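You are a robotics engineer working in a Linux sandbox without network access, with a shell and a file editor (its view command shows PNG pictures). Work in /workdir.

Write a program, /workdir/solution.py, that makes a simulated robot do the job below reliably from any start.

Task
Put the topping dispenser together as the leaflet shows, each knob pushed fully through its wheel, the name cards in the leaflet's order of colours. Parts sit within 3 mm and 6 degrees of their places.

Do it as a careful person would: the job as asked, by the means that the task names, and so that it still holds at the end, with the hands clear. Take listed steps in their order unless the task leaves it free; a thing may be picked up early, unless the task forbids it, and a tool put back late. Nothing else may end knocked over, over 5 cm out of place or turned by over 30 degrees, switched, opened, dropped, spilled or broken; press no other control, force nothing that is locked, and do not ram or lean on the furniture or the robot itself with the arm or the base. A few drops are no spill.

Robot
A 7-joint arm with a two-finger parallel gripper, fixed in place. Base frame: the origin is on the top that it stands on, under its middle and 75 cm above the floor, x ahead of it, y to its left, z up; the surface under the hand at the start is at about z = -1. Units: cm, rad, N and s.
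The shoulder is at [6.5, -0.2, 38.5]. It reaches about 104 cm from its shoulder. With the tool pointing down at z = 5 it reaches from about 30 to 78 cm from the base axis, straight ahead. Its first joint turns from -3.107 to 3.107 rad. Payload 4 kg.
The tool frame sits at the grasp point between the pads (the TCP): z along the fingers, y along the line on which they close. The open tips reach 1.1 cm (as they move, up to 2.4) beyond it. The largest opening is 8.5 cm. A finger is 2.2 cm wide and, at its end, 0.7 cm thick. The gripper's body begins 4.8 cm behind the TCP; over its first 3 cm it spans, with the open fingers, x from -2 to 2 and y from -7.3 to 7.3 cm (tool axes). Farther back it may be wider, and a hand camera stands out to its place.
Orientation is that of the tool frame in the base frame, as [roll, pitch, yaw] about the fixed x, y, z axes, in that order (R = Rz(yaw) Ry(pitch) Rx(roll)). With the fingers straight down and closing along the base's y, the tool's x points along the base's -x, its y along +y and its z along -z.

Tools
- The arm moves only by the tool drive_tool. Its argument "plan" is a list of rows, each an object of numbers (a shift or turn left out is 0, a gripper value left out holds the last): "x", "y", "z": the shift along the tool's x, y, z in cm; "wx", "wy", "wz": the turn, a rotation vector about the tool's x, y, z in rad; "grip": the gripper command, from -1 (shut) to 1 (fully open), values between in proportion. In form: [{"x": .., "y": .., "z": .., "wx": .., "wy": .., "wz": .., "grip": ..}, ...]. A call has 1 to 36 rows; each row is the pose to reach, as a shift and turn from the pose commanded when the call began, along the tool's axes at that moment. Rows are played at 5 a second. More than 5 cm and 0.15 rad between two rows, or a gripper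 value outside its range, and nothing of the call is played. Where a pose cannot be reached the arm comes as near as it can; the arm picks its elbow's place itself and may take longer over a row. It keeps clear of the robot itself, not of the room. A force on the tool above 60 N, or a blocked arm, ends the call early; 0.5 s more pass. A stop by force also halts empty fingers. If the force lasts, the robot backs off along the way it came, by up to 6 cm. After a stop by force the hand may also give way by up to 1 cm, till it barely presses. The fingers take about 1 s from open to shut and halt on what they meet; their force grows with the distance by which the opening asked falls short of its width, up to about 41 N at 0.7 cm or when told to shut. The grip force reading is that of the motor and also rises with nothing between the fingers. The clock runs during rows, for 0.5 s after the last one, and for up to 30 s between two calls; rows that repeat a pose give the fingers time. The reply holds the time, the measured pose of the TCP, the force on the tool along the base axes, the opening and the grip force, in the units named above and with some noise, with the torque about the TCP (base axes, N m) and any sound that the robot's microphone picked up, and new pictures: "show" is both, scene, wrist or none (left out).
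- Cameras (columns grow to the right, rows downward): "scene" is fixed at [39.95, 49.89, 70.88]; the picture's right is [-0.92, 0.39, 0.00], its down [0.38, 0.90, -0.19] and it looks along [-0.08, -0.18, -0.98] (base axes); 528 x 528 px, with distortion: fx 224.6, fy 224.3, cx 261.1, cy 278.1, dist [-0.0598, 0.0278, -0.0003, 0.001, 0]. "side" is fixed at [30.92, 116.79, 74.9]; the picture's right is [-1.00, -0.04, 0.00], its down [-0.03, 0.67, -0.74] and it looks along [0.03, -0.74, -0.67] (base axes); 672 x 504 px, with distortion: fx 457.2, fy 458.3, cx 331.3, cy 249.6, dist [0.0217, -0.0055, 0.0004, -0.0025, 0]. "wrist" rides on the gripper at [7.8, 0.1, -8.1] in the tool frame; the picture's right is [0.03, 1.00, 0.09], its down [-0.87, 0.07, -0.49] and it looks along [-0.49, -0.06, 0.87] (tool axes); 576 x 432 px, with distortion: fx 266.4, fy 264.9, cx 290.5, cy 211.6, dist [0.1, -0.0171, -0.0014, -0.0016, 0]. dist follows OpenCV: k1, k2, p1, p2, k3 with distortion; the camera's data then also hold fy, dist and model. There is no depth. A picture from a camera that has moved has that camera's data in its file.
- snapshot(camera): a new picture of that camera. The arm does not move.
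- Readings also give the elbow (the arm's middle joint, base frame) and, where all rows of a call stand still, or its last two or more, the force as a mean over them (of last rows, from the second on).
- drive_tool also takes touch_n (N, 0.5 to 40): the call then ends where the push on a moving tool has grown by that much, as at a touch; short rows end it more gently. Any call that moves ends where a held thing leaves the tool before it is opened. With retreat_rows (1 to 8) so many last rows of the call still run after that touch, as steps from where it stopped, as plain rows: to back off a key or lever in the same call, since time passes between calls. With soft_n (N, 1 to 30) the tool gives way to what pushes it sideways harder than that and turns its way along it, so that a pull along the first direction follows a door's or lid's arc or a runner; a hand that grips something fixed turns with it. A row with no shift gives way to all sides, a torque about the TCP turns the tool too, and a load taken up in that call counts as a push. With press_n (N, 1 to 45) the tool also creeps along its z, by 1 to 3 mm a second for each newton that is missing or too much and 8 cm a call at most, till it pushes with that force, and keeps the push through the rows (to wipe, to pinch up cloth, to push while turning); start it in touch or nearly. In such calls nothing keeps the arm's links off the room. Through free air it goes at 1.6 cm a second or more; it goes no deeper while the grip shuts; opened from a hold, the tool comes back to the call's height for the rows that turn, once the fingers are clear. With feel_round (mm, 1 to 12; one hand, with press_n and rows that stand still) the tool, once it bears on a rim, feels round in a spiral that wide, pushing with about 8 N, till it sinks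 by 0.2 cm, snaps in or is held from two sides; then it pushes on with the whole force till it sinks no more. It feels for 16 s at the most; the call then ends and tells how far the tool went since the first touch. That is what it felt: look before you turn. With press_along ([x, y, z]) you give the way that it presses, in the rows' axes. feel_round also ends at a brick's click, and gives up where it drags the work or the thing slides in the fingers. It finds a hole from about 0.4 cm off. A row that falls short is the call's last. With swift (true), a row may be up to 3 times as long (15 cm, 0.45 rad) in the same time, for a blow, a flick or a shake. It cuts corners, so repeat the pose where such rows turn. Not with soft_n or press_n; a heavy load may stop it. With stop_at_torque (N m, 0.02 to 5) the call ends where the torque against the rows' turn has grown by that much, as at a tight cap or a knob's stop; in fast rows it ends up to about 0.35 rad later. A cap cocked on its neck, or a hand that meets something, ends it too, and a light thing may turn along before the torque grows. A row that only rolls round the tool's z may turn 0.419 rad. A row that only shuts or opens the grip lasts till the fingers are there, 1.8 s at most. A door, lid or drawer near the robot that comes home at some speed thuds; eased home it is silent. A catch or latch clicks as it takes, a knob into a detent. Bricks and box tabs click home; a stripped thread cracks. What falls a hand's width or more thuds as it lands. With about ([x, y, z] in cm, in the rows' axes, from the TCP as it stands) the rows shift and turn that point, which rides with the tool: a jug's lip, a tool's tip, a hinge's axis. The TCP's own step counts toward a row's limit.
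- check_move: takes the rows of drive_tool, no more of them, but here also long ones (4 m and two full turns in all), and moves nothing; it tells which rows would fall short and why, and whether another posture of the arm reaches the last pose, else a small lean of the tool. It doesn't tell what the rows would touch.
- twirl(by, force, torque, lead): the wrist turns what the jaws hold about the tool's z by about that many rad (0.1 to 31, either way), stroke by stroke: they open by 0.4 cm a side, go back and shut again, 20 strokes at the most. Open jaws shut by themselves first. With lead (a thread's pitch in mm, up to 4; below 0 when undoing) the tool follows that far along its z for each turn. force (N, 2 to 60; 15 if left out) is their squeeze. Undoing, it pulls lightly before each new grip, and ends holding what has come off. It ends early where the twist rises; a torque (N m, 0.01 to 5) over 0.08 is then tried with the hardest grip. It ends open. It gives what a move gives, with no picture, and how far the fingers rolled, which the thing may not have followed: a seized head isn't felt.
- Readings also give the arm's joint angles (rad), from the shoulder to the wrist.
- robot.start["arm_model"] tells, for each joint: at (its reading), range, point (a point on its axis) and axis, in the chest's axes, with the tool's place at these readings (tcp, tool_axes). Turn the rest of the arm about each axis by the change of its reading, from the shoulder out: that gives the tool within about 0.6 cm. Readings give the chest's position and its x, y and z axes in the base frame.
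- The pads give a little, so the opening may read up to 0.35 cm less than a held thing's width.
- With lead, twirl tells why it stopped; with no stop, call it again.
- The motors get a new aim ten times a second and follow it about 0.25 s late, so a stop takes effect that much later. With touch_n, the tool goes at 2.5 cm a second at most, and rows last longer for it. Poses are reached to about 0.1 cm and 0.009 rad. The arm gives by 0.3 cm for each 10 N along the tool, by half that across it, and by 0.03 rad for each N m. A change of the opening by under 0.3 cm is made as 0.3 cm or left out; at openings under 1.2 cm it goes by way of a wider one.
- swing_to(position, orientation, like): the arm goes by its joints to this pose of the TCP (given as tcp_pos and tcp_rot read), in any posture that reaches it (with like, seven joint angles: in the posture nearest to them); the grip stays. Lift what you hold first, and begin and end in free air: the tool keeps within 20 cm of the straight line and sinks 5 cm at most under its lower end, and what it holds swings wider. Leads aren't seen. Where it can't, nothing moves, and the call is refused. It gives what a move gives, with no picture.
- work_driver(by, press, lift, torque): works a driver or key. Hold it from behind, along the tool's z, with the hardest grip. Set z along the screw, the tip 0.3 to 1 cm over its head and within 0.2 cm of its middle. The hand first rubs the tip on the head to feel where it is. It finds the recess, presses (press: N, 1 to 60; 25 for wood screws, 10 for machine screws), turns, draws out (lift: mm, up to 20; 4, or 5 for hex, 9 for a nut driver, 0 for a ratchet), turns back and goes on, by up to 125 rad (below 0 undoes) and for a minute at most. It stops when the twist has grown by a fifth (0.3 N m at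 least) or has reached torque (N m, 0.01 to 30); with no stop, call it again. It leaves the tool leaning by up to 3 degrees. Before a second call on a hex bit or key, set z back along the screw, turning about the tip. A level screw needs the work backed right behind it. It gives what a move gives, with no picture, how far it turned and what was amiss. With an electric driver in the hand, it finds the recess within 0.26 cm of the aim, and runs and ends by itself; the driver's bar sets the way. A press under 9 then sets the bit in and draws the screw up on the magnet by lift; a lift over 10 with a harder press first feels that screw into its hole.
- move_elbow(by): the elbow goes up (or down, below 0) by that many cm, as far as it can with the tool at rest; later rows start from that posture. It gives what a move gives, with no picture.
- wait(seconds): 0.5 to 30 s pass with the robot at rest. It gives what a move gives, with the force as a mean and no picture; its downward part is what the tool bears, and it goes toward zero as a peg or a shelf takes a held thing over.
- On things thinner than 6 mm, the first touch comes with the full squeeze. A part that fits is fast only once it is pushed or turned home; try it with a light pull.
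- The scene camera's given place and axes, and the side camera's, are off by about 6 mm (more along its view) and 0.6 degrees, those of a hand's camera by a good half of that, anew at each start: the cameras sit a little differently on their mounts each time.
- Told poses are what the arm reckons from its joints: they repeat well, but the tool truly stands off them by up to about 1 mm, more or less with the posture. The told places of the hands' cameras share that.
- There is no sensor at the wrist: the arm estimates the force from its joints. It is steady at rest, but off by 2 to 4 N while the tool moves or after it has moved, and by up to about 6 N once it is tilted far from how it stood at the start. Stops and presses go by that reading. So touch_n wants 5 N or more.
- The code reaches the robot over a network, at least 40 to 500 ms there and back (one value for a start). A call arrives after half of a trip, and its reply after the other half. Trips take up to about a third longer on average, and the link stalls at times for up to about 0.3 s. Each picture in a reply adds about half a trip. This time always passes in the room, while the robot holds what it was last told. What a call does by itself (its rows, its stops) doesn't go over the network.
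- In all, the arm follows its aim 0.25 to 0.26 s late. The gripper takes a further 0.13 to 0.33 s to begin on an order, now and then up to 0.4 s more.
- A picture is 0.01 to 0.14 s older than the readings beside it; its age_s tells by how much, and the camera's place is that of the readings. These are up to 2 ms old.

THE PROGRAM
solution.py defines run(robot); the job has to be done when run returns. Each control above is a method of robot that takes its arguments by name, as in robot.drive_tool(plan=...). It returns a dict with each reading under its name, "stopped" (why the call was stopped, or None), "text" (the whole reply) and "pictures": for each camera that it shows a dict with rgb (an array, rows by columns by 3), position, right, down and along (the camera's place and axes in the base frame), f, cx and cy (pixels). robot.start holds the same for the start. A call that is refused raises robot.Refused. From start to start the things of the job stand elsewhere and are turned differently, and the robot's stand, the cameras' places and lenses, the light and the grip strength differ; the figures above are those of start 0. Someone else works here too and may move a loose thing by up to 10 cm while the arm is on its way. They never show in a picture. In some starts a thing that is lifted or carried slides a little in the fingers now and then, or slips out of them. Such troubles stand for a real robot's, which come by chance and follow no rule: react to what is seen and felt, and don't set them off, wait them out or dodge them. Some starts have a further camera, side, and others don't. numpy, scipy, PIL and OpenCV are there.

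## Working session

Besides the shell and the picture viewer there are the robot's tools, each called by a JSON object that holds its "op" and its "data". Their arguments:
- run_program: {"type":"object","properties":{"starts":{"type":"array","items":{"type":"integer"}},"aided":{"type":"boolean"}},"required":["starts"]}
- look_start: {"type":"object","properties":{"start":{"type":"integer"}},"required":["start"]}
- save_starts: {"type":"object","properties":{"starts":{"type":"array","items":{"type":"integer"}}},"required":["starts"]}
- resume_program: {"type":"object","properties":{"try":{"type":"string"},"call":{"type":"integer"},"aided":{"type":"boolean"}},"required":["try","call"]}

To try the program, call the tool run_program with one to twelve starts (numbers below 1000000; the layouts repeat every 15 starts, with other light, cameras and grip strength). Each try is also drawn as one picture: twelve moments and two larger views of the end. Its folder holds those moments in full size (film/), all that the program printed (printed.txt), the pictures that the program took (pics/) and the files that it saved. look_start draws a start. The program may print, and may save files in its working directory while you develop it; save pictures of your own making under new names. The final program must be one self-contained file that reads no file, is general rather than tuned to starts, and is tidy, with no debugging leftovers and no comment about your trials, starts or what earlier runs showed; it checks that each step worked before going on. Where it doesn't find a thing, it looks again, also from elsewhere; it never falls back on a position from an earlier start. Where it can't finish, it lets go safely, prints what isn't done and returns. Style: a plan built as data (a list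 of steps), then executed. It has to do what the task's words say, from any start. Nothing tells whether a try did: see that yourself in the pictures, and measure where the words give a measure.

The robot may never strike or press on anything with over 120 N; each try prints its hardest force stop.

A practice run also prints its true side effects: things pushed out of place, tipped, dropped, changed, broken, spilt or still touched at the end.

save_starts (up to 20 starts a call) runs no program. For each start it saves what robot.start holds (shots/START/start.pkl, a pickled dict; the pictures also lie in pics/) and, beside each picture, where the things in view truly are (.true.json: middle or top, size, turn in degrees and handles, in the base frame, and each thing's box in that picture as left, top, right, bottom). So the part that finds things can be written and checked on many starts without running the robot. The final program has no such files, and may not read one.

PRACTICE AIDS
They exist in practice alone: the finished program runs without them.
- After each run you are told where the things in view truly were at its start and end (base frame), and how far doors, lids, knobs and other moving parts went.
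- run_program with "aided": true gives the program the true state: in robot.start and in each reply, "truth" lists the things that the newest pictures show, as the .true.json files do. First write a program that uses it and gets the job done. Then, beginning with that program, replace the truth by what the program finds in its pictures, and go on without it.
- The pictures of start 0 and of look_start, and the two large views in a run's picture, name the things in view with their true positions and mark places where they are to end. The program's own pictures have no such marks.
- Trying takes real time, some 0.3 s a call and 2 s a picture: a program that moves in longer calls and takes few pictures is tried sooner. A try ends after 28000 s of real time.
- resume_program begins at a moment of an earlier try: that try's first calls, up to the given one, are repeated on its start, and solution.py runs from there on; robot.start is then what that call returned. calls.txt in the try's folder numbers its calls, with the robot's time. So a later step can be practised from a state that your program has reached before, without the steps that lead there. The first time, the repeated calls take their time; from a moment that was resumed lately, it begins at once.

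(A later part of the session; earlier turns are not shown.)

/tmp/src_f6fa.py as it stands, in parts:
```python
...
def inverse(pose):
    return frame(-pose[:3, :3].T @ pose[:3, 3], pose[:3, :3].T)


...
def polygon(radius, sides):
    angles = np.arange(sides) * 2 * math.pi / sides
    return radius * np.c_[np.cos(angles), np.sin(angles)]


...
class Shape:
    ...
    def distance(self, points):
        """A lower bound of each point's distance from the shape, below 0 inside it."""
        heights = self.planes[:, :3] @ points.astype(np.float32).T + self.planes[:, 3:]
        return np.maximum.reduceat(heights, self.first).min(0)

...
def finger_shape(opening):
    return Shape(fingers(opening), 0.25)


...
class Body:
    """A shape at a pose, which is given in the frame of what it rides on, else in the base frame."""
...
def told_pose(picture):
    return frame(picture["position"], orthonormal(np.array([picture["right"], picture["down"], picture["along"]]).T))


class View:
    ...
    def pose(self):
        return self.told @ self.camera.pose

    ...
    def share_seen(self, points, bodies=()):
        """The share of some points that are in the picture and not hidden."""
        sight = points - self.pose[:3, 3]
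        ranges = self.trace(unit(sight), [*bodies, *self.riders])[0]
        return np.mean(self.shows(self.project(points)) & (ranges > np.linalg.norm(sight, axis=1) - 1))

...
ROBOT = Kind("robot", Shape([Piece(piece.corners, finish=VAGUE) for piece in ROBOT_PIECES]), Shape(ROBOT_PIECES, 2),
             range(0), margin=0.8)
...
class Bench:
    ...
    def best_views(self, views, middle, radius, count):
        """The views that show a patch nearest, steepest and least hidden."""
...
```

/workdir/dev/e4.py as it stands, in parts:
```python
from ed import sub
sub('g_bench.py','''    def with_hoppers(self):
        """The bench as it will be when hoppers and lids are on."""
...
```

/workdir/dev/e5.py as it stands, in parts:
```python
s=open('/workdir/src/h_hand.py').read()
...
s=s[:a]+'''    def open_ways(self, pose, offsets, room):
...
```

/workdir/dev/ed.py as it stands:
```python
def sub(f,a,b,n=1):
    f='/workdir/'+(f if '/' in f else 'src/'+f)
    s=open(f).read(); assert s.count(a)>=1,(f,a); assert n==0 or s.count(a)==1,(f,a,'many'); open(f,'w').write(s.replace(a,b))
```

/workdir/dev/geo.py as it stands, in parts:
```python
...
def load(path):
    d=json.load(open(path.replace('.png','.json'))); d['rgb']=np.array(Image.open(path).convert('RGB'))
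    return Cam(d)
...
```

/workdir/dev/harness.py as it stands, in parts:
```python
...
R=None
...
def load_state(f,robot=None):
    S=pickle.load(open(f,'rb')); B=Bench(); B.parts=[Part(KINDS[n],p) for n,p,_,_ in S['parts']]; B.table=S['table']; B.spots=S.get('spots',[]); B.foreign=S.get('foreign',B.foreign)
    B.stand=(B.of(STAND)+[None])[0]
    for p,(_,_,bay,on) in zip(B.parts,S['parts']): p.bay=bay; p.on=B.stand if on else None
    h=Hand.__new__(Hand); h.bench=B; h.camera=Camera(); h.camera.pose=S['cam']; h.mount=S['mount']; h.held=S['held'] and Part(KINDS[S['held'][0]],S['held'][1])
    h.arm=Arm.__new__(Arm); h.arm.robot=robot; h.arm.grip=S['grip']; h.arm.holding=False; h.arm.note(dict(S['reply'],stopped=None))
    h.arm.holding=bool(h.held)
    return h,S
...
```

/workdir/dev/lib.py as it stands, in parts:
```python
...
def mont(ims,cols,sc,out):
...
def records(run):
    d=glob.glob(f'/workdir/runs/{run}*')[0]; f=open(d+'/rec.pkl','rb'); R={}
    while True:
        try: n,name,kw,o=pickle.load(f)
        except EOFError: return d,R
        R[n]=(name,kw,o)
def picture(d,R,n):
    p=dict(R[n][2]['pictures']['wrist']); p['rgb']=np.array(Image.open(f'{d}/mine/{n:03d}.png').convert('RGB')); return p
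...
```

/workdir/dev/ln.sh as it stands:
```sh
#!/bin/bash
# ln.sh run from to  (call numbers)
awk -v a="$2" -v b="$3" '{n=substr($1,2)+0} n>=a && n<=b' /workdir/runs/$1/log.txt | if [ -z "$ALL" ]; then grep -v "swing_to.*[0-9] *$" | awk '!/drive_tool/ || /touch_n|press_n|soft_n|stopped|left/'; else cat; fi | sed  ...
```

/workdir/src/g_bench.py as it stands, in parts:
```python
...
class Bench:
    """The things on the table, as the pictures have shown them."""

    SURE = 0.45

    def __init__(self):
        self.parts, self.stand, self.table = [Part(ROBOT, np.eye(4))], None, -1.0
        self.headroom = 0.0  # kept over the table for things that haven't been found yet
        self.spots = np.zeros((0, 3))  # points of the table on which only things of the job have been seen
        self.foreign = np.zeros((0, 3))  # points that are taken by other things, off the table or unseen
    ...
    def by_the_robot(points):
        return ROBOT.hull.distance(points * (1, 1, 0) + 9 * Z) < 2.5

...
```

{"op": "run_program", "data": {"starts": [41,42,45,46,49,50,51,52]}}

```text
start 41: the program ran to its end; ended at 1712 s after 655 calls; force stops 0; side effects: none; picture: runs/042_start41/film.png
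truly, at the start (base frame, cm): topping dispenser stand middle [29.0, -21.9, 3.5], turned 27.0 degrees; crumb catcher middle [37.2, -35.9, 0.0], turned 25.0 degrees; granola name card middle [62.2, -1.6, 1.3], turned -143.0 degrees; wheel chute middle [43.3, 2.0, 2.5], turned 35.0 degrees; portion wheel middle [78.5, -15.8, 1.2], turned 34.0 degrees; dispenser knob middle [54.0, -14.9, 1.4], turned -12.0 degrees; topping hopper middle [6.2, -56.2, 4.9], turned 22.0 degrees; hopper lid middle [16.1, -49.6, 0.8], turned 38.0 degrees; raisins name card middle [50.0, -10.7, 1.3], turned -143.0 degrees; wheel chute middle [53.8, 0.8, 2.5], turned 6.0 degrees; portion wheel middle [63.1, -22.3, 1.2], turned 45.0 degrees; dispenser knob middle [60.1, -11.4, 1.4], turned -31.0 degrees; topping hopper middle [0.0, -43.8, 4.9], turned 21.0 degrees; hopper lid middle [10.9, -39.1, 0.8], turned 27.0 degrees; almonds name card middle [56.1, -6.1, 1.3], turned -143.0 degrees; wheel chute middle [69.9, -19.7, 2.5], turned 24.0 degrees
truly, at the end (base frame, cm): topping dispenser stand middle [28.9, -21.8, 3.5], turned 27.0 degrees; crumb catcher middle [29.5, -22.9, 0.6], turned 27.0 degrees; granola name card middle [22.0, -31.1, 7.5], turned -153.0 degrees; wheel chute middle [28.3, -20.6, 9.5], turned 27.0 degrees; portion wheel middle [37.5, -15.8, 11.3], turned 27.0 degrees; dispenser knob middle [29.0, -21.9, 11.2], turned 28.0 degrees; topping hopper middle [37.7, -15.8, 17.9], turned 27.0 degrees; hopper lid middle [19.1, -25.3, 24.5], turned 26.0 degrees; raisins name card middle [31.3, -26.4, 7.5], turned -153.0 degrees; wheel chute middle [37.6, -15.8, 9.5], turned 27.0 degrees; portion wheel middle [19.1, -25.5, 11.3], turned 27.0 degrees; dispenser knob middle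 [38.2, -17.1, 11.2], turned 27.0 degrees; topping hopper middle [28.4, -20.6, 17.9], turned 27.0 degrees; hopper lid middle [37.7, -15.8, 24.5], turned 27.0 degrees; almonds name card middle [40.6, -21.6, 7.5], turned -153.0 degrees; wheel chute middle [19.1, -25.4, 9.5], turned 27.0 degrees

start 42: the program ran to its end; ended at 2858 s after 1141 calls; force stops 0; side effects: none; picture: runs/042_start42/film.png
truly, at the start (base frame, cm): topping dispenser stand middle [36.2, 3.7, 3.8], turned 40.0 degrees; crumb catcher middle [55.0, -9.5, 0.3], turned 55.0 degrees; granola name card middle [63.4, 36.0, 1.6], turned -124.0 degrees; wheel chute middle [74.6, 17.9, 2.8], turned 69.0 degrees; portion wheel middle [56.2, 40.6, 1.6], turned 50.0 degrees; dispenser knob middle [61.2, 20.5, 1.8], turned 56.0 degrees; topping hopper middle [31.1, -45.9, 5.3], turned 62.0 degrees; hopper lid middle [39.2, -33.6, 1.2], turned 49.0 degrees; raisins name card middle [59.2, 29.7, 1.6], turned 55.0 degrees; wheel chute middle [52.0, 33.2, 2.8], turned 47.0 degrees; portion wheel middle [82.0, 28.8, 1.6], turned 36.0 degrees; dispenser knob middle [64.8, 26.1, 1.8], turned 26.0 degrees; topping hopper middle [17.4, -35.4, 5.3], turned 73.0 degrees; hopper lid middle [28.7, -27.0, 1.2], turned 42.0 degrees; almonds name card middle [55.0, 23.4, 1.6], turned 56.0 degrees; wheel chute middle [69.9, 11.0, 2.8], turned 61.0 degrees
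truly, at the end (base frame, cm): topping dispenser stand middle [36.0, 3.9, 3.8], turned 40.0 degrees; crumb catcher middle [36.7, 2.9, 0.9], turned 40.0 degrees; granola name card middle [31.3, -6.8, 7.8], turned 40.0 degrees; wheel chute middle [43.1, 11.6, 9.8], turned 40.0 degrees; portion wheel middle [27.2, -1.9, 11.7], turned 41.0 degrees; dispenser knob middle [28.2, -3.1, 11.6], turned 41.0 degrees; topping hopper middle [43.1, 11.7, 18.2], turned 40.0 degrees; hopper lid middle [35.1, 5.0, 24.8], turned 40.0 degrees; raisins name card middle [39.4, -0.1, 7.8], turned 40.0 degrees; wheel chute middle [27.2, -2.0, 9.8], turned 40.0 degrees; portion wheel middle [43.2, 11.7, 11.6], turned 40.0 degrees; dispenser knob middle [44.1, 10.6, 11.6], turned 41.0 degrees; topping hopper middle [35.1, 5.0, 18.2], turned 41.0 degrees; hopper lid middle [43.2, 11.7, 24.8], turned 40.0 degrees; almonds name card middle [47.4, 6.7, 7.8], turned 40.0 degrees; wheel chute middle [35.1, 4.9, 9.8], turned 40.0 degrees
[222] crumb catcher (middle): the fingers didn't close on it
[834] lid (right): no grasp brings it there
[1026] lid (left): it wasn't found

start 45: the program ran to its end; ended at 2211 s after 833 calls; force stops 0; side effects: none; picture: runs/042_start45/film.png
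truly, at the start (base frame, cm): topping dispenser stand middle [27.9, 28.1, 3.3], turned 101.0 degrees; crumb catcher middle [40.9, 36.1, -0.2], turned 104.0 degrees; granola name card middle [22.5, 56.2, 1.1], turned 107.0 degrees; wheel chute middle [11.2, 48.4, 2.3], turned 78.0 degrees; portion wheel middle [39.1, 63.4, 1.1], turned 90.0 degrees; dispenser knob middle [28.0, 60.0, 1.3], turned 58.0 degrees; topping hopper middle [55.9, -3.0, 4.8], turned 91.0 degrees; hopper lid middle [48.1, 14.2, 0.7], turned 123.0 degrees; raisins name card middle [20.2, 63.5, 1.1], turned -73.0 degrees; wheel chute middle [8.4, 60.3, 2.3], turned 85.0 degrees; portion wheel middle [37.9, 70.3, 1.1], turned 115.0 degrees; dispenser knob middle [25.8, 66.4, 1.3], turned 98.0 degrees; topping hopper middle [42.0, -8.4, 4.8], turned 98.0 degrees; hopper lid middle [36.8, 2.7, 0.7], turned 76.0 degrees; almonds name card middle [17.9, 70.7, 1.1], turned 107.0 degrees; wheel chute middle [9.6, 72.6, 2.3], turned 130.0 degrees
truly, at the end (base frame, cm): topping dispenser stand middle [27.8, 28.1, 3.3], turned 101.0 degrees; crumb catcher middle [28.9, 28.4, 0.4], turned 101.0 degrees; granola name card middle [34.8, 18.9, 7.3], turned 102.0 degrees; wheel chute middle [26.5, 27.8, 9.3], turned 101.0 degrees; portion wheel middle [28.5, 17.6, 11.2], turned 101.0 degrees; dispenser knob middle [30.0, 17.9, 11.1], turned 101.0 degrees; topping hopper middle [26.5, 27.8, 17.7], turned 101.0 degrees; hopper lid middle [26.4, 27.9, 24.3], turned 101.0 degrees; raisins name card middle [32.8, 29.1, 7.3], turned 101.0 degrees; wheel chute middle [28.5, 17.6, 9.3], turned 102.0 degrees; portion wheel middle [26.4, 27.9, 11.1], turned 101.0 degrees; dispenser knob middle [27.8, 28.1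, 11.1], turned 102.0 degrees; topping hopper middle [24.5, 38.1, 17.7], turned 102.0 degrees; hopper lid middle [24.5, 38.1, 24.3], turned 101.0 degrees; almonds name card middle [30.7, 39.5, 7.3], turned -79.0 degrees; wheel chute middle [24.5, 38.1, 9.3], turned 101.0 degrees
[172] wheel (left): it isn't where it was
[438] knob (right): it slipped out of the fingers
[465] chute (right): it doesn't sit in its place

start 46: the program ran to its end; ended at 2850 s after 980 calls; force stops 0; side effects: td knob0 on the floor; picture: runs/042_start46/film.png
truly, at the start (base frame, cm): topping dispenser stand middle [28.4, 21.9, 4.0], turned 84.0 degrees; crumb catcher middle [50.3, 18.9, 0.5], turned 85.0 degrees; granola name card middle [35.8, 53.5, 1.8], turned 81.0 degrees; wheel chute middle [24.2, 47.5, 3.0], turned 94.0 degrees; portion wheel middle [22.6, 66.7, 1.8], turned 70.0 degrees; dispenser knob middle [39.9, 44.1, 2.0], turned 102.0 degrees; topping hopper middle [52.4, -19.1, 5.5], turned 91.0 degrees; hopper lid middle [51.0, -7.4, 1.4], turned 87.0 degrees; raisins name card middle [34.5, 46.0, 1.8], turned -99.0 degrees; wheel chute middle [29.2, 55.5, 3.0], turned 62.0 degrees; portion wheel middle [53.4, 56.4, 1.8], turned 104.0 degrees; dispenser knob middle [41.3, 50.6, 2.0], turned 98.0 degrees; topping hopper middle [38.7, -15.8, 5.5], turned 95.0 degrees; hopper lid middle [39.9, -2.9, 1.4], turned 78.0 degrees; almonds name card middle [37.0, 61.0, 1.8], turned 81.0 degrees; wheel chute middle [54.7, 44.6, 3.0], turned 73.0 degrees
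truly, at the end (base frame, cm): topping dispenser stand middle [28.3, 21.9, 4.0], turned 83.0 degrees; crumb catcher middle [29.4, 21.8, 1.1], turned 83.0 degrees; granola name card middle [32.1, 10.9, 8.0], turned 84.0 degrees; wheel chute middle [27.0, 22.1, 10.0], turned 85.0 degrees; portion wheel middle [25.7, 11.7, 11.9], turned 85.0 degrees; dispenser knob middle [65.2, 61.9, -73.1], turned 10.0 degrees; topping hopper middle [26.9, 22.1, 18.4], turned 86.0 degrees; hopper lid middle [26.9, 22.1, 25.0], turned 86.0 degrees; raisins name card middle [33.2, 21.3, 8.0], turned -97.0 degrees; wheel chute middle [28.2, 32.5, 10.0], turned 83.0 degrees; portion wheel middle [26.9, 22.2, 11.9], turned 86.0 degrees; dispenser knob middle [27.2, 11.5, 11.8], turned 85.0 degrees; topping hopper middle [25.7, 11.6, 18.4], turned 84.0 degrees; hopper lid middle [25.7, 11.6, 25.0], turned 84.0 degrees; almonds name card middle [34.4, 31.8, 8.0], turned 83.0 degrees; wheel chute middle [25.8, 11.6, 10.0], turned 84.0 degrees
[361] knob (right): the fingers didn't close on it
[382] knob (right): it slipped out of the fingers
[499] knob (right): it wasn't found
[658] knob (right): it wasn't found
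Not done: knob (right): it wasn't found.
Not done: hopper (right): an earlier part is missing.
Not done: lid (right): an earlier part is missing.

start 49: the program ran to its end; ended at 1626 s after 677 calls; force stops 0; side effects: none; picture: runs/042_start49/film.png
truly, at the start (base frame, cm): topping dispenser stand middle [26.3, 23.4, 3.9], turned 89.0 degrees; crumb catcher middle [47.1, 16.3, 0.4], turned 82.0 degrees; granola name card middle [33.6, 58.0, 1.7], turned 88.0 degrees; wheel chute middle [25.2, 45.9, 2.9], turned 72.0 degrees; portion wheel middle [51.7, 46.0, 1.7], turned 84.0 degrees; dispenser knob middle [39.8, 51.4, 1.9], turned 61.0 degrees; topping hopper middle [48.6, -21.2, 5.4], turned 93.0 degrees; hopper lid middle [50.5, -7.2, 1.3], turned 76.0 degrees; raisins name card middle [33.9, 65.6, 1.7], turned 88.0 degrees; wheel chute middle [56.2, 52.7, 2.9], turned 78.0 degrees; portion wheel middle [20.9, 56.6, 1.7], turned 68.0 degrees; dispenser knob middle [39.7, 56.6, 1.9], turned 85.0 degrees; topping hopper middle [38.0, -16.6, 5.4], turned 79.0 degrees; hopper lid middle [38.6, -4.2, 1.3], turned 75.0 degrees; almonds name card middle [33.4, 50.4, 1.7], turned -92.0 degrees; wheel chute middle [26.9, 66.5, 2.9], turned 83.0 degrees
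truly, at the end (base frame, cm): topping dispenser stand middle [26.1, 23.4, 3.9], turned 89.0 degrees; crumb catcher middle [27.3, 23.4, 1.0], turned 89.0 degrees; granola name card middle [31.0, 12.7, 7.9], turned 89.0 degrees; wheel chute middle [24.8, 23.4, 9.9], turned 88.0 degrees; portion wheel middle [24.7, 12.9, 11.8], turned 89.0 degrees; dispenser knob middle [26.2, 12.9, 11.7], turned 89.0 degrees; topping hopper middle [25.0, 33.8, 18.3], turned 89.0 degrees; hopper lid middle [24.7, 23.4, 24.9], turned 88.0 degrees; raisins name card middle [31.2, 23.2, 7.9], turned -91.0 degrees; wheel chute middle [25.0, 33.8, 9.9], turned 89.0 degrees; portion wheel middle [24.7, 23.4, 11.7], turned 89.0 degrees; dispenser knob middle [26.2, 23.3, 11.7], turned 89.0 degrees; topping hopper middle [24.7, 23.4, 18.3], turned 88.0 degrees; hopper lid middle [25.0, 33.8, 24.9], turned 90.0 degrees; almonds name card middle [31.5, 33.7, 7.9], turned -91.0 degrees; wheel chute middle [24.7, 12.8, 9.9], turned 89.0 degrees

start 50: the program ran to its end; ended at 2388 s after 961 calls; force stops 0; side effects: none; picture: runs/042_start50/film.png
truly, at the start (base frame, cm): topping dispenser stand middle [30.9, -1.0, 3.6], turned 49.0 degrees; crumb catcher middle [47.5, -15.8, 0.1], turned 27.0 degrees; granola name card middle [55.0, 13.4, 1.4], turned -133.0 degrees; wheel chute middle [46.6, 15.7, 2.6], turned 61.0 degrees; portion wheel middle [51.3, 22.8, 1.3], turned 40.0 degrees; dispenser knob middle [60.1, 9.8, 1.5], turned 59.0 degrees; topping hopper middle [19.3, -46.3, 5.0], turned 45.0 degrees; hopper lid middle [29.6, -36.3, 0.9], turned 40.0 degrees; raisins name card middle [60.2, 18.9, 1.4], turned -133.0 degrees; wheel chute middle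 [63.6, -2.4, 2.6], turned 13.0 degrees; portion wheel middle [72.5, -1.1, 1.3], turned 23.0 degrees; dispenser knob middle [65.1, 14.3, 1.5], turned 47.0 degrees; topping hopper middle [10.6, -36.7, 5.0], turned 62.0 degrees; hopper lid middle [23.2, -26.2, 0.9], turned 35.0 degrees; almonds name card middle [65.5, 24.4, 1.4], turned -133.0 degrees; wheel chute middle [81.3, 8.0, 2.6], turned 48.0 degrees
truly, at the end (base frame, cm): topping dispenser stand middle [30.8, -0.9, 3.6], turned 49.0 degrees; crumb catcher middle [31.6, -1.8, 0.7], turned 49.0 degrees; granola name card middle [27.7, -12.2, 7.6], turned -131.0 degrees; wheel chute middle [29.9, 0.0, 9.6], turned 49.0 degrees; portion wheel middle [44.2, -27.5, 1.3], turned 45.0 degrees; dispenser knob middle [31.0, -0.9, 11.3], turned 50.0 degrees; topping hopper middle [36.8, 7.8, 18.0], turned 49.0 degrees; hopper lid middle [36.8, 7.7, 24.6], turned 49.0 degrees; raisins name card middle [34.6, -4.2, 7.6], turned -131.0 degrees; wheel chute middle [43.9, -27.7, 3.2], turned 46.0 degrees; portion wheel middle [36.7, 7.8, 11.4], turned 48.0 degrees; dispenser knob middle [39.6, -23.0, 1.1], turned 45.0 degrees; topping hopper middle [29.9, -0.1, 18.0], turned 49.0 degrees; hopper lid middle [30.0, -0.1, 24.6], turned 49.0 degrees; almonds name card middle [41.5, 3.6, 7.6], turned -132.0 degrees; wheel chute middle [36.7, 7.8, 9.6], turned 49.0 degrees
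[83] crumb catcher (middle): it slipped out of the fingers
[147] chute (middle): it isn't where it was
[287] wheel (middle): it didn't go in
[458] knob (left): it can't be driven further
[482] chute (left): it doesn't sit in its place
[521] chute (left): it doesn't sit in its place
[558] chute (left): it doesn't sit in its place
[583] knob (middle): it has slid too far in the fingers
Not done: knob (left): an earlier part has come off.
Not done: hopper (left): an earlier part is missing.
Not done: lid (left): an earlier part is missing.

start 51: the program ran to its end; ended at 3564 s after 1441 calls; force stops 0; side effects: none; picture: runs/042_start51/film.png
truly, at the start (base frame, cm): topping dispenser stand middle [38.2, 5.9, 4.2], turned 72.0 degrees; crumb catcher middle [50.8, -8.2, 0.7], turned 54.0 degrees; granola name card middle [62.2, 36.3, 2.0], turned -115.0 degrees; wheel chute middle [49.8, 27.9, 3.2], turned 45.0 degrees; portion wheel middle [72.3, 12.4, 1.9], turned 99.0 degrees; dispenser knob middle [62.8, 21.0, 2.1], turned 40.0 degrees; topping hopper middle [36.1, -42.0, 5.6], turned 37.0 degrees; hopper lid middle [41.6, -29.1, 1.5], turned 60.0 degrees; raisins name card middle [55.9, 22.5, 2.0], turned -115.0 degrees; wheel chute middle [53.4, 36.3, 3.2], turned 54.0 degrees; portion wheel middle [77.8, 17.3, 1.9], turned 50.0 degrees; dispenser knob middle [65.7, 25.8, 2.1], turned 75.0 degrees; topping hopper middle [21.5, -36.5, 5.6], turned 55.0 degrees; hopper lid middle [27.4, -23.4, 1.5], turned 69.0 degrees; almonds name card middle [59.0, 29.4, 2.0], turned -115.0 degrees; wheel chute middle [58.6, 44.1, 3.2], turned 31.0 degrees
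truly, at the end (base frame, cm): topping dispenser stand middle [38.0, 6.0, 4.2], turned 72.0 degrees; crumb catcher middle [50.8, -8.2, 0.7], turned 54.0 degrees; granola name card middle [39.8, -5.5, 8.2], turned 73.0 degrees; wheel chute middle [36.8, 6.4, 10.2], turned 72.0 degrees; portion wheel middle [33.7, -3.6, 12.0], turned 72.0 degrees; dispenser knob middle [38.1, 5.9, 11.9], turned 72.0 degrees; topping hopper middle [36.8, 6.5, 18.6], turned 73.0 degrees; hopper lid middle [36.9, 6.4, 25.2], turned 73.0 degrees; raisins name card middle [43.0, 4.5, 8.2], turned -108.0 degrees; wheel chute middle [33.7, -3.6, 10.2], turned 73.0 degrees; portion wheel middle [36.7, 6.4, 12.0], turned 72.0 degrees; dispenser knob middle [35.1, -4.1, 11.9], turned 72.0 degrees; topping hopper middle [33.8, -3.5, 18.6], turned 72.0 degrees; hopper lid middle [40.2, 16.4, 25.2], turned 73.0 degrees; almonds name card middle [46.1, 14.5, 8.2], turned -108.0 degrees; wheel chute middle [40.0, 16.4, 10.2], turned 73.0 degrees
[198] crumb catcher (middle): no grasp brings it there
[309] crumb catcher (middle): it wasn't found
[399] crumb catcher (middle): it wasn't found
[917] hopper (left): no grasp brings it there
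[1023] hopper (left): no grasp brings it there
[1302] crumb catcher (middle): it wasn't found
[1393] crumb catcher (middle): there is no clear way for the hand
[1401] crumb catcher (middle): there is no clear way for the hand
[1409] crumb catcher (middle): there is no clear way for the hand
[1417] crumb catcher (middle): there is no clear way for the hand
Not done: crumb catcher (middle): there is no clear way for the hand.

start 52: the program ran to its end; ended at 5187 s after 1987 calls; force stops 0; side effects: td lid0 on the floor; td hopper1 on the floor; picture: runs/042_start52/film.png
truly, at the start (base frame, cm): topping dispenser stand middle [32.8, 15.6, 3.5], turned 81.0 degrees; crumb catcher middle [49.2, 14.8, 0.0], turned 91.0 degrees; granola name card middle [31.9, 54.5, 1.3], turned -84.0 degrees; wheel chute middle [51.6, 49.6, 2.5], turned 91.0 degrees; portion wheel middle [25.1, 59.7, 1.2], turned 93.0 degrees; dispenser knob middle [39.6, 39.0, 1.4], turned 106.0 degrees; topping hopper middle [48.6, -24.5, 4.9], turned 62.0 degrees; hopper lid middle [48.9, -7.0, 0.8], turned 98.0 degrees; raisins name card middle [33.5, 39.3, 1.3], turned -83.0 degrees; wheel chute middle [25.1, 47.9, 2.5], turned 95.0 degrees; portion wheel middle [26.7, 40.4, 1.2], turned 91.0 degrees; dispenser knob middle [39.3, 47.6, 1.4], turned 96.0 degrees; topping hopper middle [35.4, -22.5, 4.9], turned 87.0 degrees; hopper lid middle [36.2, -8.2, 0.8], turned 93.0 degrees; almonds name card middle [32.7, 46.9, 1.3], turned -84.0 degrees; wheel chute middle [51.6, 40.6, 2.5], turned 79.0 degrees
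truly, at the end (base frame, cm): topping dispenser stand middle [31.9, 16.0, 3.5], turned 84.0 degrees; crumb catcher middle [33.1, 15.9, 0.6], turned 84.0 degrees; granola name card middle [35.9, 5.1, 7.5], turned -96.0 degrees; wheel chute middle [30.6, 16.2, 9.5], turned 84.0 degrees; portion wheel middle [30.6, 16.1, 11.3], turned 85.0 degrees; dispenser knob middle [32.1, 16.0, 11.2], turned -99.0 degrees; topping hopper middle [20.1, 18.4, 3.5], turned 155.0 degrees; hopper lid middle [75.5, -62.5, -73.2], turned 145.0 degrees; raisins name card middle [37.0, 15.4, 7.5], turned -96.0 degrees; wheel chute middle [53.1, 30.6, 2.0], turned 145.0 degrees; portion wheel middle [29.5, 5.7, 11.4], turned 83.0 degrees; dispenser knob middle [31.0, 5.6, 11.3], turned 83.0 degrees; topping hopper middle [57.0, 25.8, -70.5], turned 68.0 degrees; hopper lid middle [15.1, 1.9, 0.8], turned 103.0 degrees; almonds name card middle [38.0, 25.9, 7.5], turned -96.0 degrees; wheel chute middle [29.5, 5.7, 9.5], turned 84.0 degrees
[213] knob (left): it slipped out of the fingers
[243] knob (left): it has slid too far in the fingers
[300] knob (left): it slipped out of the fingers
[326] chute (left): it doesn't sit in its place
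[424] knob (middle): it has slid too far in the fingers
[452] knob (middle): it slipped out of the fingers
[535] knob (right): it slipped out of the fingers
[567] knob (right): it has slid too far in the fingers
[605] knob (right): it slipped out of the fingers
[631] chute (right): it doesn't show in its place
[653] chute (right): it doesn't sit in its place
[688] chute (right): it doesn't sit in its place
[724] chute (right): it doesn't sit in its place
[741] hopper (middle): it slipped out of the fingers
[1079] teal card (right): it didn't go in
[1162] teal card (right): it didn't go in
[1213] teal card (right): it slipped out of the fingers
[1245] teal card (right): the fingers didn't close on it
[1263] teal card (right): it has slid too far in the fingers
[1294] teal card (right): the arm didn't get there (stopped in row 1: the force on the tool changed by as much as was asked; the commanded pose now lies on the row's line, as far along as the tool got)
[1365] lid (middle): it doesn't show in its place
[1418] hopper (middle): it doesn't show in its place
[1440] hopper (middle): no grasp brings it there
[1463] hopper (middle): no grasp brings it there
[1485] hopper (middle): no grasp brings it there
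[1507] hopper (middle): no grasp brings it there
[1538] lid (left): it doesn't show in its place
[1681] hopper (left): it doesn't show in its place
[1796] hopper (left): it isn't where it was
Not done: knob (right): an earlier part has come off.
Not done: hopper (right): an earlier part is missing.
Not done: lid (right): an earlier part is missing.
Not done: lid (middle): an earlier part has come off.
```

```bash
cd /workdir/dev; for s in 42 51; do echo "== $s"; W=170 ./ln.sh 042_start$s 0 235 | grep -E "search|leads|accept|TROUBLE|take" | sed 's/, /,/g; s/\.0,/,/g; s/\.0\]/]/g; s/cpu.*//' | head -42; done
```

```text
== 42
[2 search stand [([36,3,3],0.9)] 
[21 search leaflet [([31,35,12],0.92)] 
[39 search tray [([64,27,0],0.82)] 
[39 search crumb catcher [([55,-10,0],0.88)] 
[39 search lid [([39,-34,1],0.87),([29,-27,1],0.86)] 
[39 search chute [([52,33,3],0.8),([70,11,3],0.81),([75,18,3],0.76)] 
[39 search wheel [([46,26,2],0.92),([82,29,2],0.83),([56,41,1],0.83)] 
[39 search hopper [([31,-46,5],0.65),([17,-35,5],0.66),([8,-27,5],0.68)] 
[69 search lid [] 
[101 search lid [] 
[105 search orange card [([63,36,2],0.94)] 
[105 search purple card [([59,30,2],0.89)] 
[105 search teal card [([55,23,2],0.84)] 
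[105 search knob [([61,20,2],0.85),([65,26,2],0.77),([69,31,2],0.76)] 
[105 leads lid 48 [(0.5,[77.4,4.9,2.2]),(0.36,[78.2,4.1,1]),(0.32,[76,-1.6,0.9])] 
[115 leads lid 5 [(0.46,[78.3,3.7,2.5]),(0.36,[74,12,4.9]),(0.35,[73.9,11.6,5.1])] 
[146 leads lid 66 [(0.5,[71.6,-7,-0]),(0.43,[47.6,-41,1.6]),(0.4,[47.7,-41,1.2])] 
[152 leads lid 5 [(0.09,[71.6,-7,-0]),(0.09,[68.2,-13.6,2]),(0.09,[68,-13.6,2.1])] 
[158 leads lid 5 [(0.42,[49.2,-39.7,1.6]),(0.41,[47.5,-41.1,1.6]),(0.39,[51.1,-36.6,1.2])] 
[189 leads lid 87 [(0.47,[67.5,-14.7,2.2]),(0.44,[29,-63.6,1.6]),(0.43,[83.1,10.9,1.1])] 
[195 leads lid 5 [(0.09,[67.5,-14.7,2.2]),(0.09,[63.3,-21,1.6]),(0.09,[63.4,-21.8,1.8])] 
[202 leads lid 5 [(0.09,[34.7,-59,1.7]),(0.09,[27.1,-56.4,1.9]),(0.09,[27,-56.9,2.1])] 
[210 leads lid 5 [(0.33,[74.6,14.1,5.1]),(0.31,[73.4,13.8,4.9]),(0.31,[74.3,14,4.6])] 
[215 take crumb catcher [55.1 -9.5 -0.5] tilt 0 w 0.3
[222 TROUBLE in grip the fingers didn't close on it
[231 leads crumb catcher 4 [(0.92,[52.4,-4.6,0.3]),(0.85,[52.4,-4.6,0.3])] 
[231 accept crumb catcher [52.4 -4.6 0.3] up [ 0. -0. 1.]
[231 leads lid 4 [(0.34,[54,-31,1.2]),(0.3,[57.9,-26.4,1.1]),(0.09,[68,-12.3,2.9])] 
[231 leads lid 4 [(0.5,[46,-45.8,1.8]),(0.46,[21.3,-68.2,1.5]),(0.41,[47.7,11.6,10.3])] 
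== 51
[2 search stand [] 
[4 search stand [] 
[7 search stand [([38,6,3],0.88)] 
[25 search leaflet [([37,42,12],0.51)] 
[46 search tray [([64,27,1],0.88)] 
[46 search crumb catcher [] 
[46 search lid [([42,-29,1],0.92),([28,-23,1],0.9),([16,-8,1],0.93)] 
[46 search chute [([59,44,3],0.82),([53,36,3],0.82),([50,28,3],0.8)] 
[46 search wheel [([78,17,2],0.86),([79,40,2],0.85),([72,12,2],0.84)] 
[46 search hopper [([11,-28,5],0.75)] 
[76 search crumb catcher [] 
[76 search hopper [([36,-42,6],0.66)] 
[114 search crumb catcher [] 
[114 search hopper [] 
[122 search orange card [([62,36,2],0.89)] 
[122 search purple card [([56,22,2],0.84)] 
[122 search teal card [([59,29,2],0.91)] 
[122 search knob [([63,21,2],0.75),([67,33,2],0.76),([66,26,2],0.72)] 
[122 leads crumb catcher 50 [(0.39,[99.4,24.8,1.2]),(0.07,[-1.6,-21.6,0.6]),(0.07,[17,13.6,0.6])] 
[122 leads hopper 50 [(0.07,[40.9,18.5,14.2]),(0.07,[38.1,10.1,14.2]),(0.07,[40.9,19.2,12.7])] 
[153 leads crumb catcher 65 [(0.39,[99.4,24.8,1.2]),(0.07,[-1.6,-21.6,0.6]),(0.07,[17,13.6,0.6])] 
[153 leads hopper 65 [(0.07,[40.9,18.5,14.2]),(0.07,[38.1,10.1,14.2]),(0.07,[40.9,19.2,12.7])] 
[191 leads crumb catcher 80 [(0.59,[99.7,25.8,-1]),(0.5,[98.9,26.4,0.6]),(0.07,[-1.6,-21.6,0.6])] 
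[191 TROUBLE in look_at the camera can't be brought into place
[191 TROUBLE in look_at the camera can't be brought into place
[191 TROUBLE in look_at the camera can't be brought into place
[191 leads crumb catcher 2 [(0.58,[99.6,25.5,-1]),(0.57,[99.5,25.7,-0.7]),(0.5,[98.9,26.4,0.6])] 
[191 leads hopper 80 [(0.07,[40.9,18.5,14.2]),(0.07,[38.1,10.1,14.2]),(0.07,[40.9,19.2,12.7])] 
[191 accept crumb catcher [99.6 25.5 -1. ] up [-0. -0.18 0.98]
[198 TROUBLE in advance no grasp brings it there
[207 leads crumb catcher 4 [(0.59,[108.5,19.6,0.6]),(0.54,[108.5,19.7,0.7]),(0.07,[104.2,10.9,0.6])] 
[207 TROUBLE in look_at the camera can't be brought into place
[207 TROUBLE in look_at the camera can't be brought into place
[207 TROUBLE in look_at the camera can't be brought into place
[207 leads crumb catcher 2 [(0.51,[108.5,19.6,0.6])] 
[207 leads hopper 4 [(0.57,[93.1,15.2,5.2]),(0.51,[93.4,14.6,4.2]),(0.5,[93.7,14.7,6.2])] 
[213 leads hopper 5 [(0.07,[94.1,17.3,4.1]),(0.07,[93.4,11.7,4.1]),(0.01,[93.1,15.2,5.2])] 
[219 leads hopper 5 [(0.07,[95.1,19.2,4.1]),(0.07,[91.6,10.5,4.1]),(0.07,[93.7,16.1,5.6])] 
[219 leads crumb catcher 10 [] 
[219 leads hopper 10 [(0.49,[82.7,-1.2,5.1]),(0.47,[82.7,-1.3,5.1]),(0.34,[72.6,-4.3,4.1])] 
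[225 leads hopper 5 [(0.44,[80.1,-3.8,5.3]),(0.28,[80.7,-3.4,5.7]),(0.01,[82.7,-1.2,5.1])] 
[234 leads hopper 5 [(0.37,[82,-1,5.2]),(0.01,[82.7,-1.3,5.1]),(-0.05,[83.4,-2.4,4.1])] 
```

```bash
cd /workdir/dev; grep -h "search lid" ../runs/03[89]_start42/log.txt | cut -c1-140; grep -h "accept lid" ../runs/042_start42/log.txt; python - <<'E'
from harness import *
run='042_start51'; h,S=load_state(f'/workdir/runs/{run}/mine/step0.pkl'); d,R=records(run); vs=[]
for m,(name,kw,o) in R.items():
    if name=='snapshot' and m<47: p=picture(d,R,m); vs.append(View(p,h.camera,[Body(finger_shape(8.5),told_pose(p)@inverse(h.mount))])); vs[-1].n=m
B=h.bench; ims=[]
for pt in ((50.8,-8.2,0.7),(21.5,-36.5,5)):
    for v in B.best_views(vs,np.array(pt),8,2): ims+=[v.rgb,np.uint8(np.clip(v.levelled,0,1)*255)]
mont(ims,4,0.62,'a.png')
E
```

```text
[39 84s]  search lid [([39.0, -34.0, 1.0], 0.87), ([29.0, -27.0, 1.0], 0.86), ([13.0, -12.0, 1.0], 0.82)] cpu 40
[39 81s]  search lid [([39.0, -34.0, 1.0], 0.87), ([29.0, -27.0, 1.0], 0.84), ([13.0, -12.0, 1.0], 0.8)] cpu 36
[43 120s]  search lid [] cpu 77
[582 1328s]  search lid [] cpu 128
[582 1328s]  search lid [] cpu 128
[590 1345s]  search lid [] cpu 131
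[590 1345s]  search lid [] cpu 131
[601 1367s]  search lid [] cpu 134
[601 1367s]  search lid [] cpu 134
[610 1386s]  search lid [] cpu 138
[610 1386s]  search lid [] cpu 138
[345 937s]  accept lid [44.8 57.3 14.1] up [ 0.06 -0.77  0.63]
```

View /workdir/v/a.png

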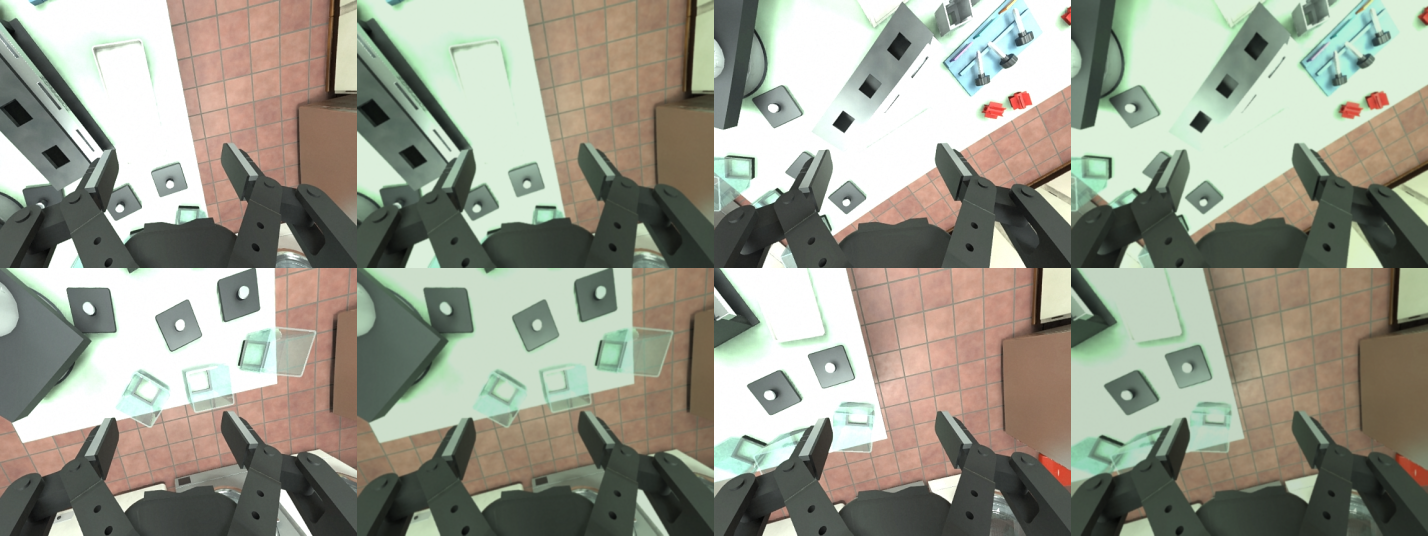

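```bash
cd /workdir/dev; python - <<'E'
from ed import *
sub('g_bench.py','''        return ROBOT.hull.distance(points * (1, 1, 0) + 9 * Z) < 2.5''','''        """Which points are in or on the robot's foot, where no part can be."""
        return ROBOT.hull.distance(np.minimum(points, (math.inf, math.inf, 9))) < 2.5''')
E
python - <<'E'
from harness import *
o=[]
for d in sorted(glob.glob('/workdir/shots/*/start.pkl'),key=lambda s:int(s.split('/')[3])):
    S=pickle.load(open(d,'rb')); o.append(d.split('/')[3]+':'+'/'.join(f"{100*(p['rgb'][...,1]>251).mean():.0f}" for p in S['pictures'].values()))
print(list(S['pictures']),*o)
o=[]
for run in sorted(os.listdir('/workdir/runs')):
    if run[:3] in ('031','032','038','039','041','042'):
        d,R=records(run); f=[(picture(d,R,m)['rgb'][...,1]>251).mean() for m,(name,kw,_) in R.items() if name=='snapshot' and 5<m<22]; o.append(f'{run[9:]}:{100*np.mean(f):.0f}')
print(*o)
run='042_start51'; d,R=records(run); h,S=load_state(f'/workdir/runs/{run}/mine/step0.pkl'); L=[]; pt=np.array((50.8,-8.2,0.7))
for m,(name,kw,o) in R.items():
    if name=='snapshot' and m<520:
        p=picture(d,R,m); v=View(p,h.camera,[Body(finger_shape(8.5),told_pose(p)@inverse(h.mount))])
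        if v.share_seen(pt+np.c_[polygon(4,6),np.zeros(6)])==1: cv2.putText(v.rgb,f'{m} {(v.pose[:3,3]-pt).round()}',(5,30),0,1,(255,0,255),2); L.append(v.rgb)
print(len(L)); mont([L[i] for i in np.linspace(0,len(L)-1,20).astype(int)],5,0.5,'a.png')
E
```

```text
['scene', 'wrist', 'side'] 0:1/0/0 1:0/1/0 2:0/0/1 3:18/0/0 4:7/1/0 5:0/4/4 6:0/2/0 7:1/0/0 8:5/0/6 9:0/5/2 10:0/0/4 11:5/5/0 12:2/20/4 13:2/0/0 14:2/0/1 15:0/0/20 16:2/0/2 17:0/0/0 18:0/0/1 19:16/0/0 20:0/6/2 21:4/2/2 22:2/0/0 24:0/2/0 25:1/7/4 26:1/0/0 27:0/4/0 28:1/0/19 29:1/1/8 30:0/1/0 31:3/5/0 32:1/2/1 33:1/0/1 34:1/2/1
32:2 33:1 34:1 35:1 36:1 37:1 39:3 44:1 38:2 40:5 41:0 42:0 38:2 41:0 42:0 43:0 45:0 46:10 47:1 48:0 0:0 1:0 2:0 3:0 4:0 6:1 7:1 8:0 41:0 42:0 45:0 46:10 49:1 50:0 51:31 52:0
61
```

```bash
cd /workdir; ls; wc -l src/*.py; ls dev; ls runs | tail -20
```

```text
dev
pics
runs
shots
solution.py
src
start0
v
   105 src/a_base.py
   122 src/b_shape.py
   122 src/c_parts.py
   417 src/d_view.py
   162 src/e_arm.py
   175 src/f_kinds.py
   301 src/g_bench.py
   151 src/h_hand.py
   225 src/i_survey.py
   163 src/j_choice.py
   426 src/k_job.py
    78 src/l_run.py
  2447 total
__pycache__
ag.py
ba.py
cases.py
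creep.py
drop.py
dry.py
dryc.py
dryr.py
dryt.py
e1.py
e2.py
e3.py
e4.py
e5.py
e6.py
e7.py
ed.py
full.py
geo.py
harness.py
hb.py
kin.py
kx.py
l2.py
l3.py
l4.py
l5.py
l6.py
l7.py
lg.sh
lib.py
ln.sh
loc.py
lv.py
m1.py
m2.py
m3.py
m4.py
mk.py
mock.py
mont.py
mv.py
pfit.py
remap.py
res.py
routes.py
sb.py
slides.py
slips.py
sup.py
t1.py
t10.py
t11.py
t12.py
t13.py
t14.py
t15.py
t2.py
t20.py
t21.py
t22.py
t23.py
t24.py
t3.py
t30.py
t31.py
t32.py
t33.py
t34.py
t35.py
t36.py
t37.py
t38.py
t39.py
t4.py
t40.py
t41.py
t42.py
t43.py
t44.py
t45.py
t46.py
t47.py
t48.py
t49.py
t5.py
t6.py
t7.py
t8.py
t9.py
top.py
topv.py
tr.py
x007.npy
040_start4
040_start5
040_start6
040_start7
041_start0
041_start1
041_start2
041_start3
041_start4
041_start6
041_start7
041_start8
042_start41
042_start42
042_start45
042_start46
042_start49
042_start50
042_start51
042_start52
```

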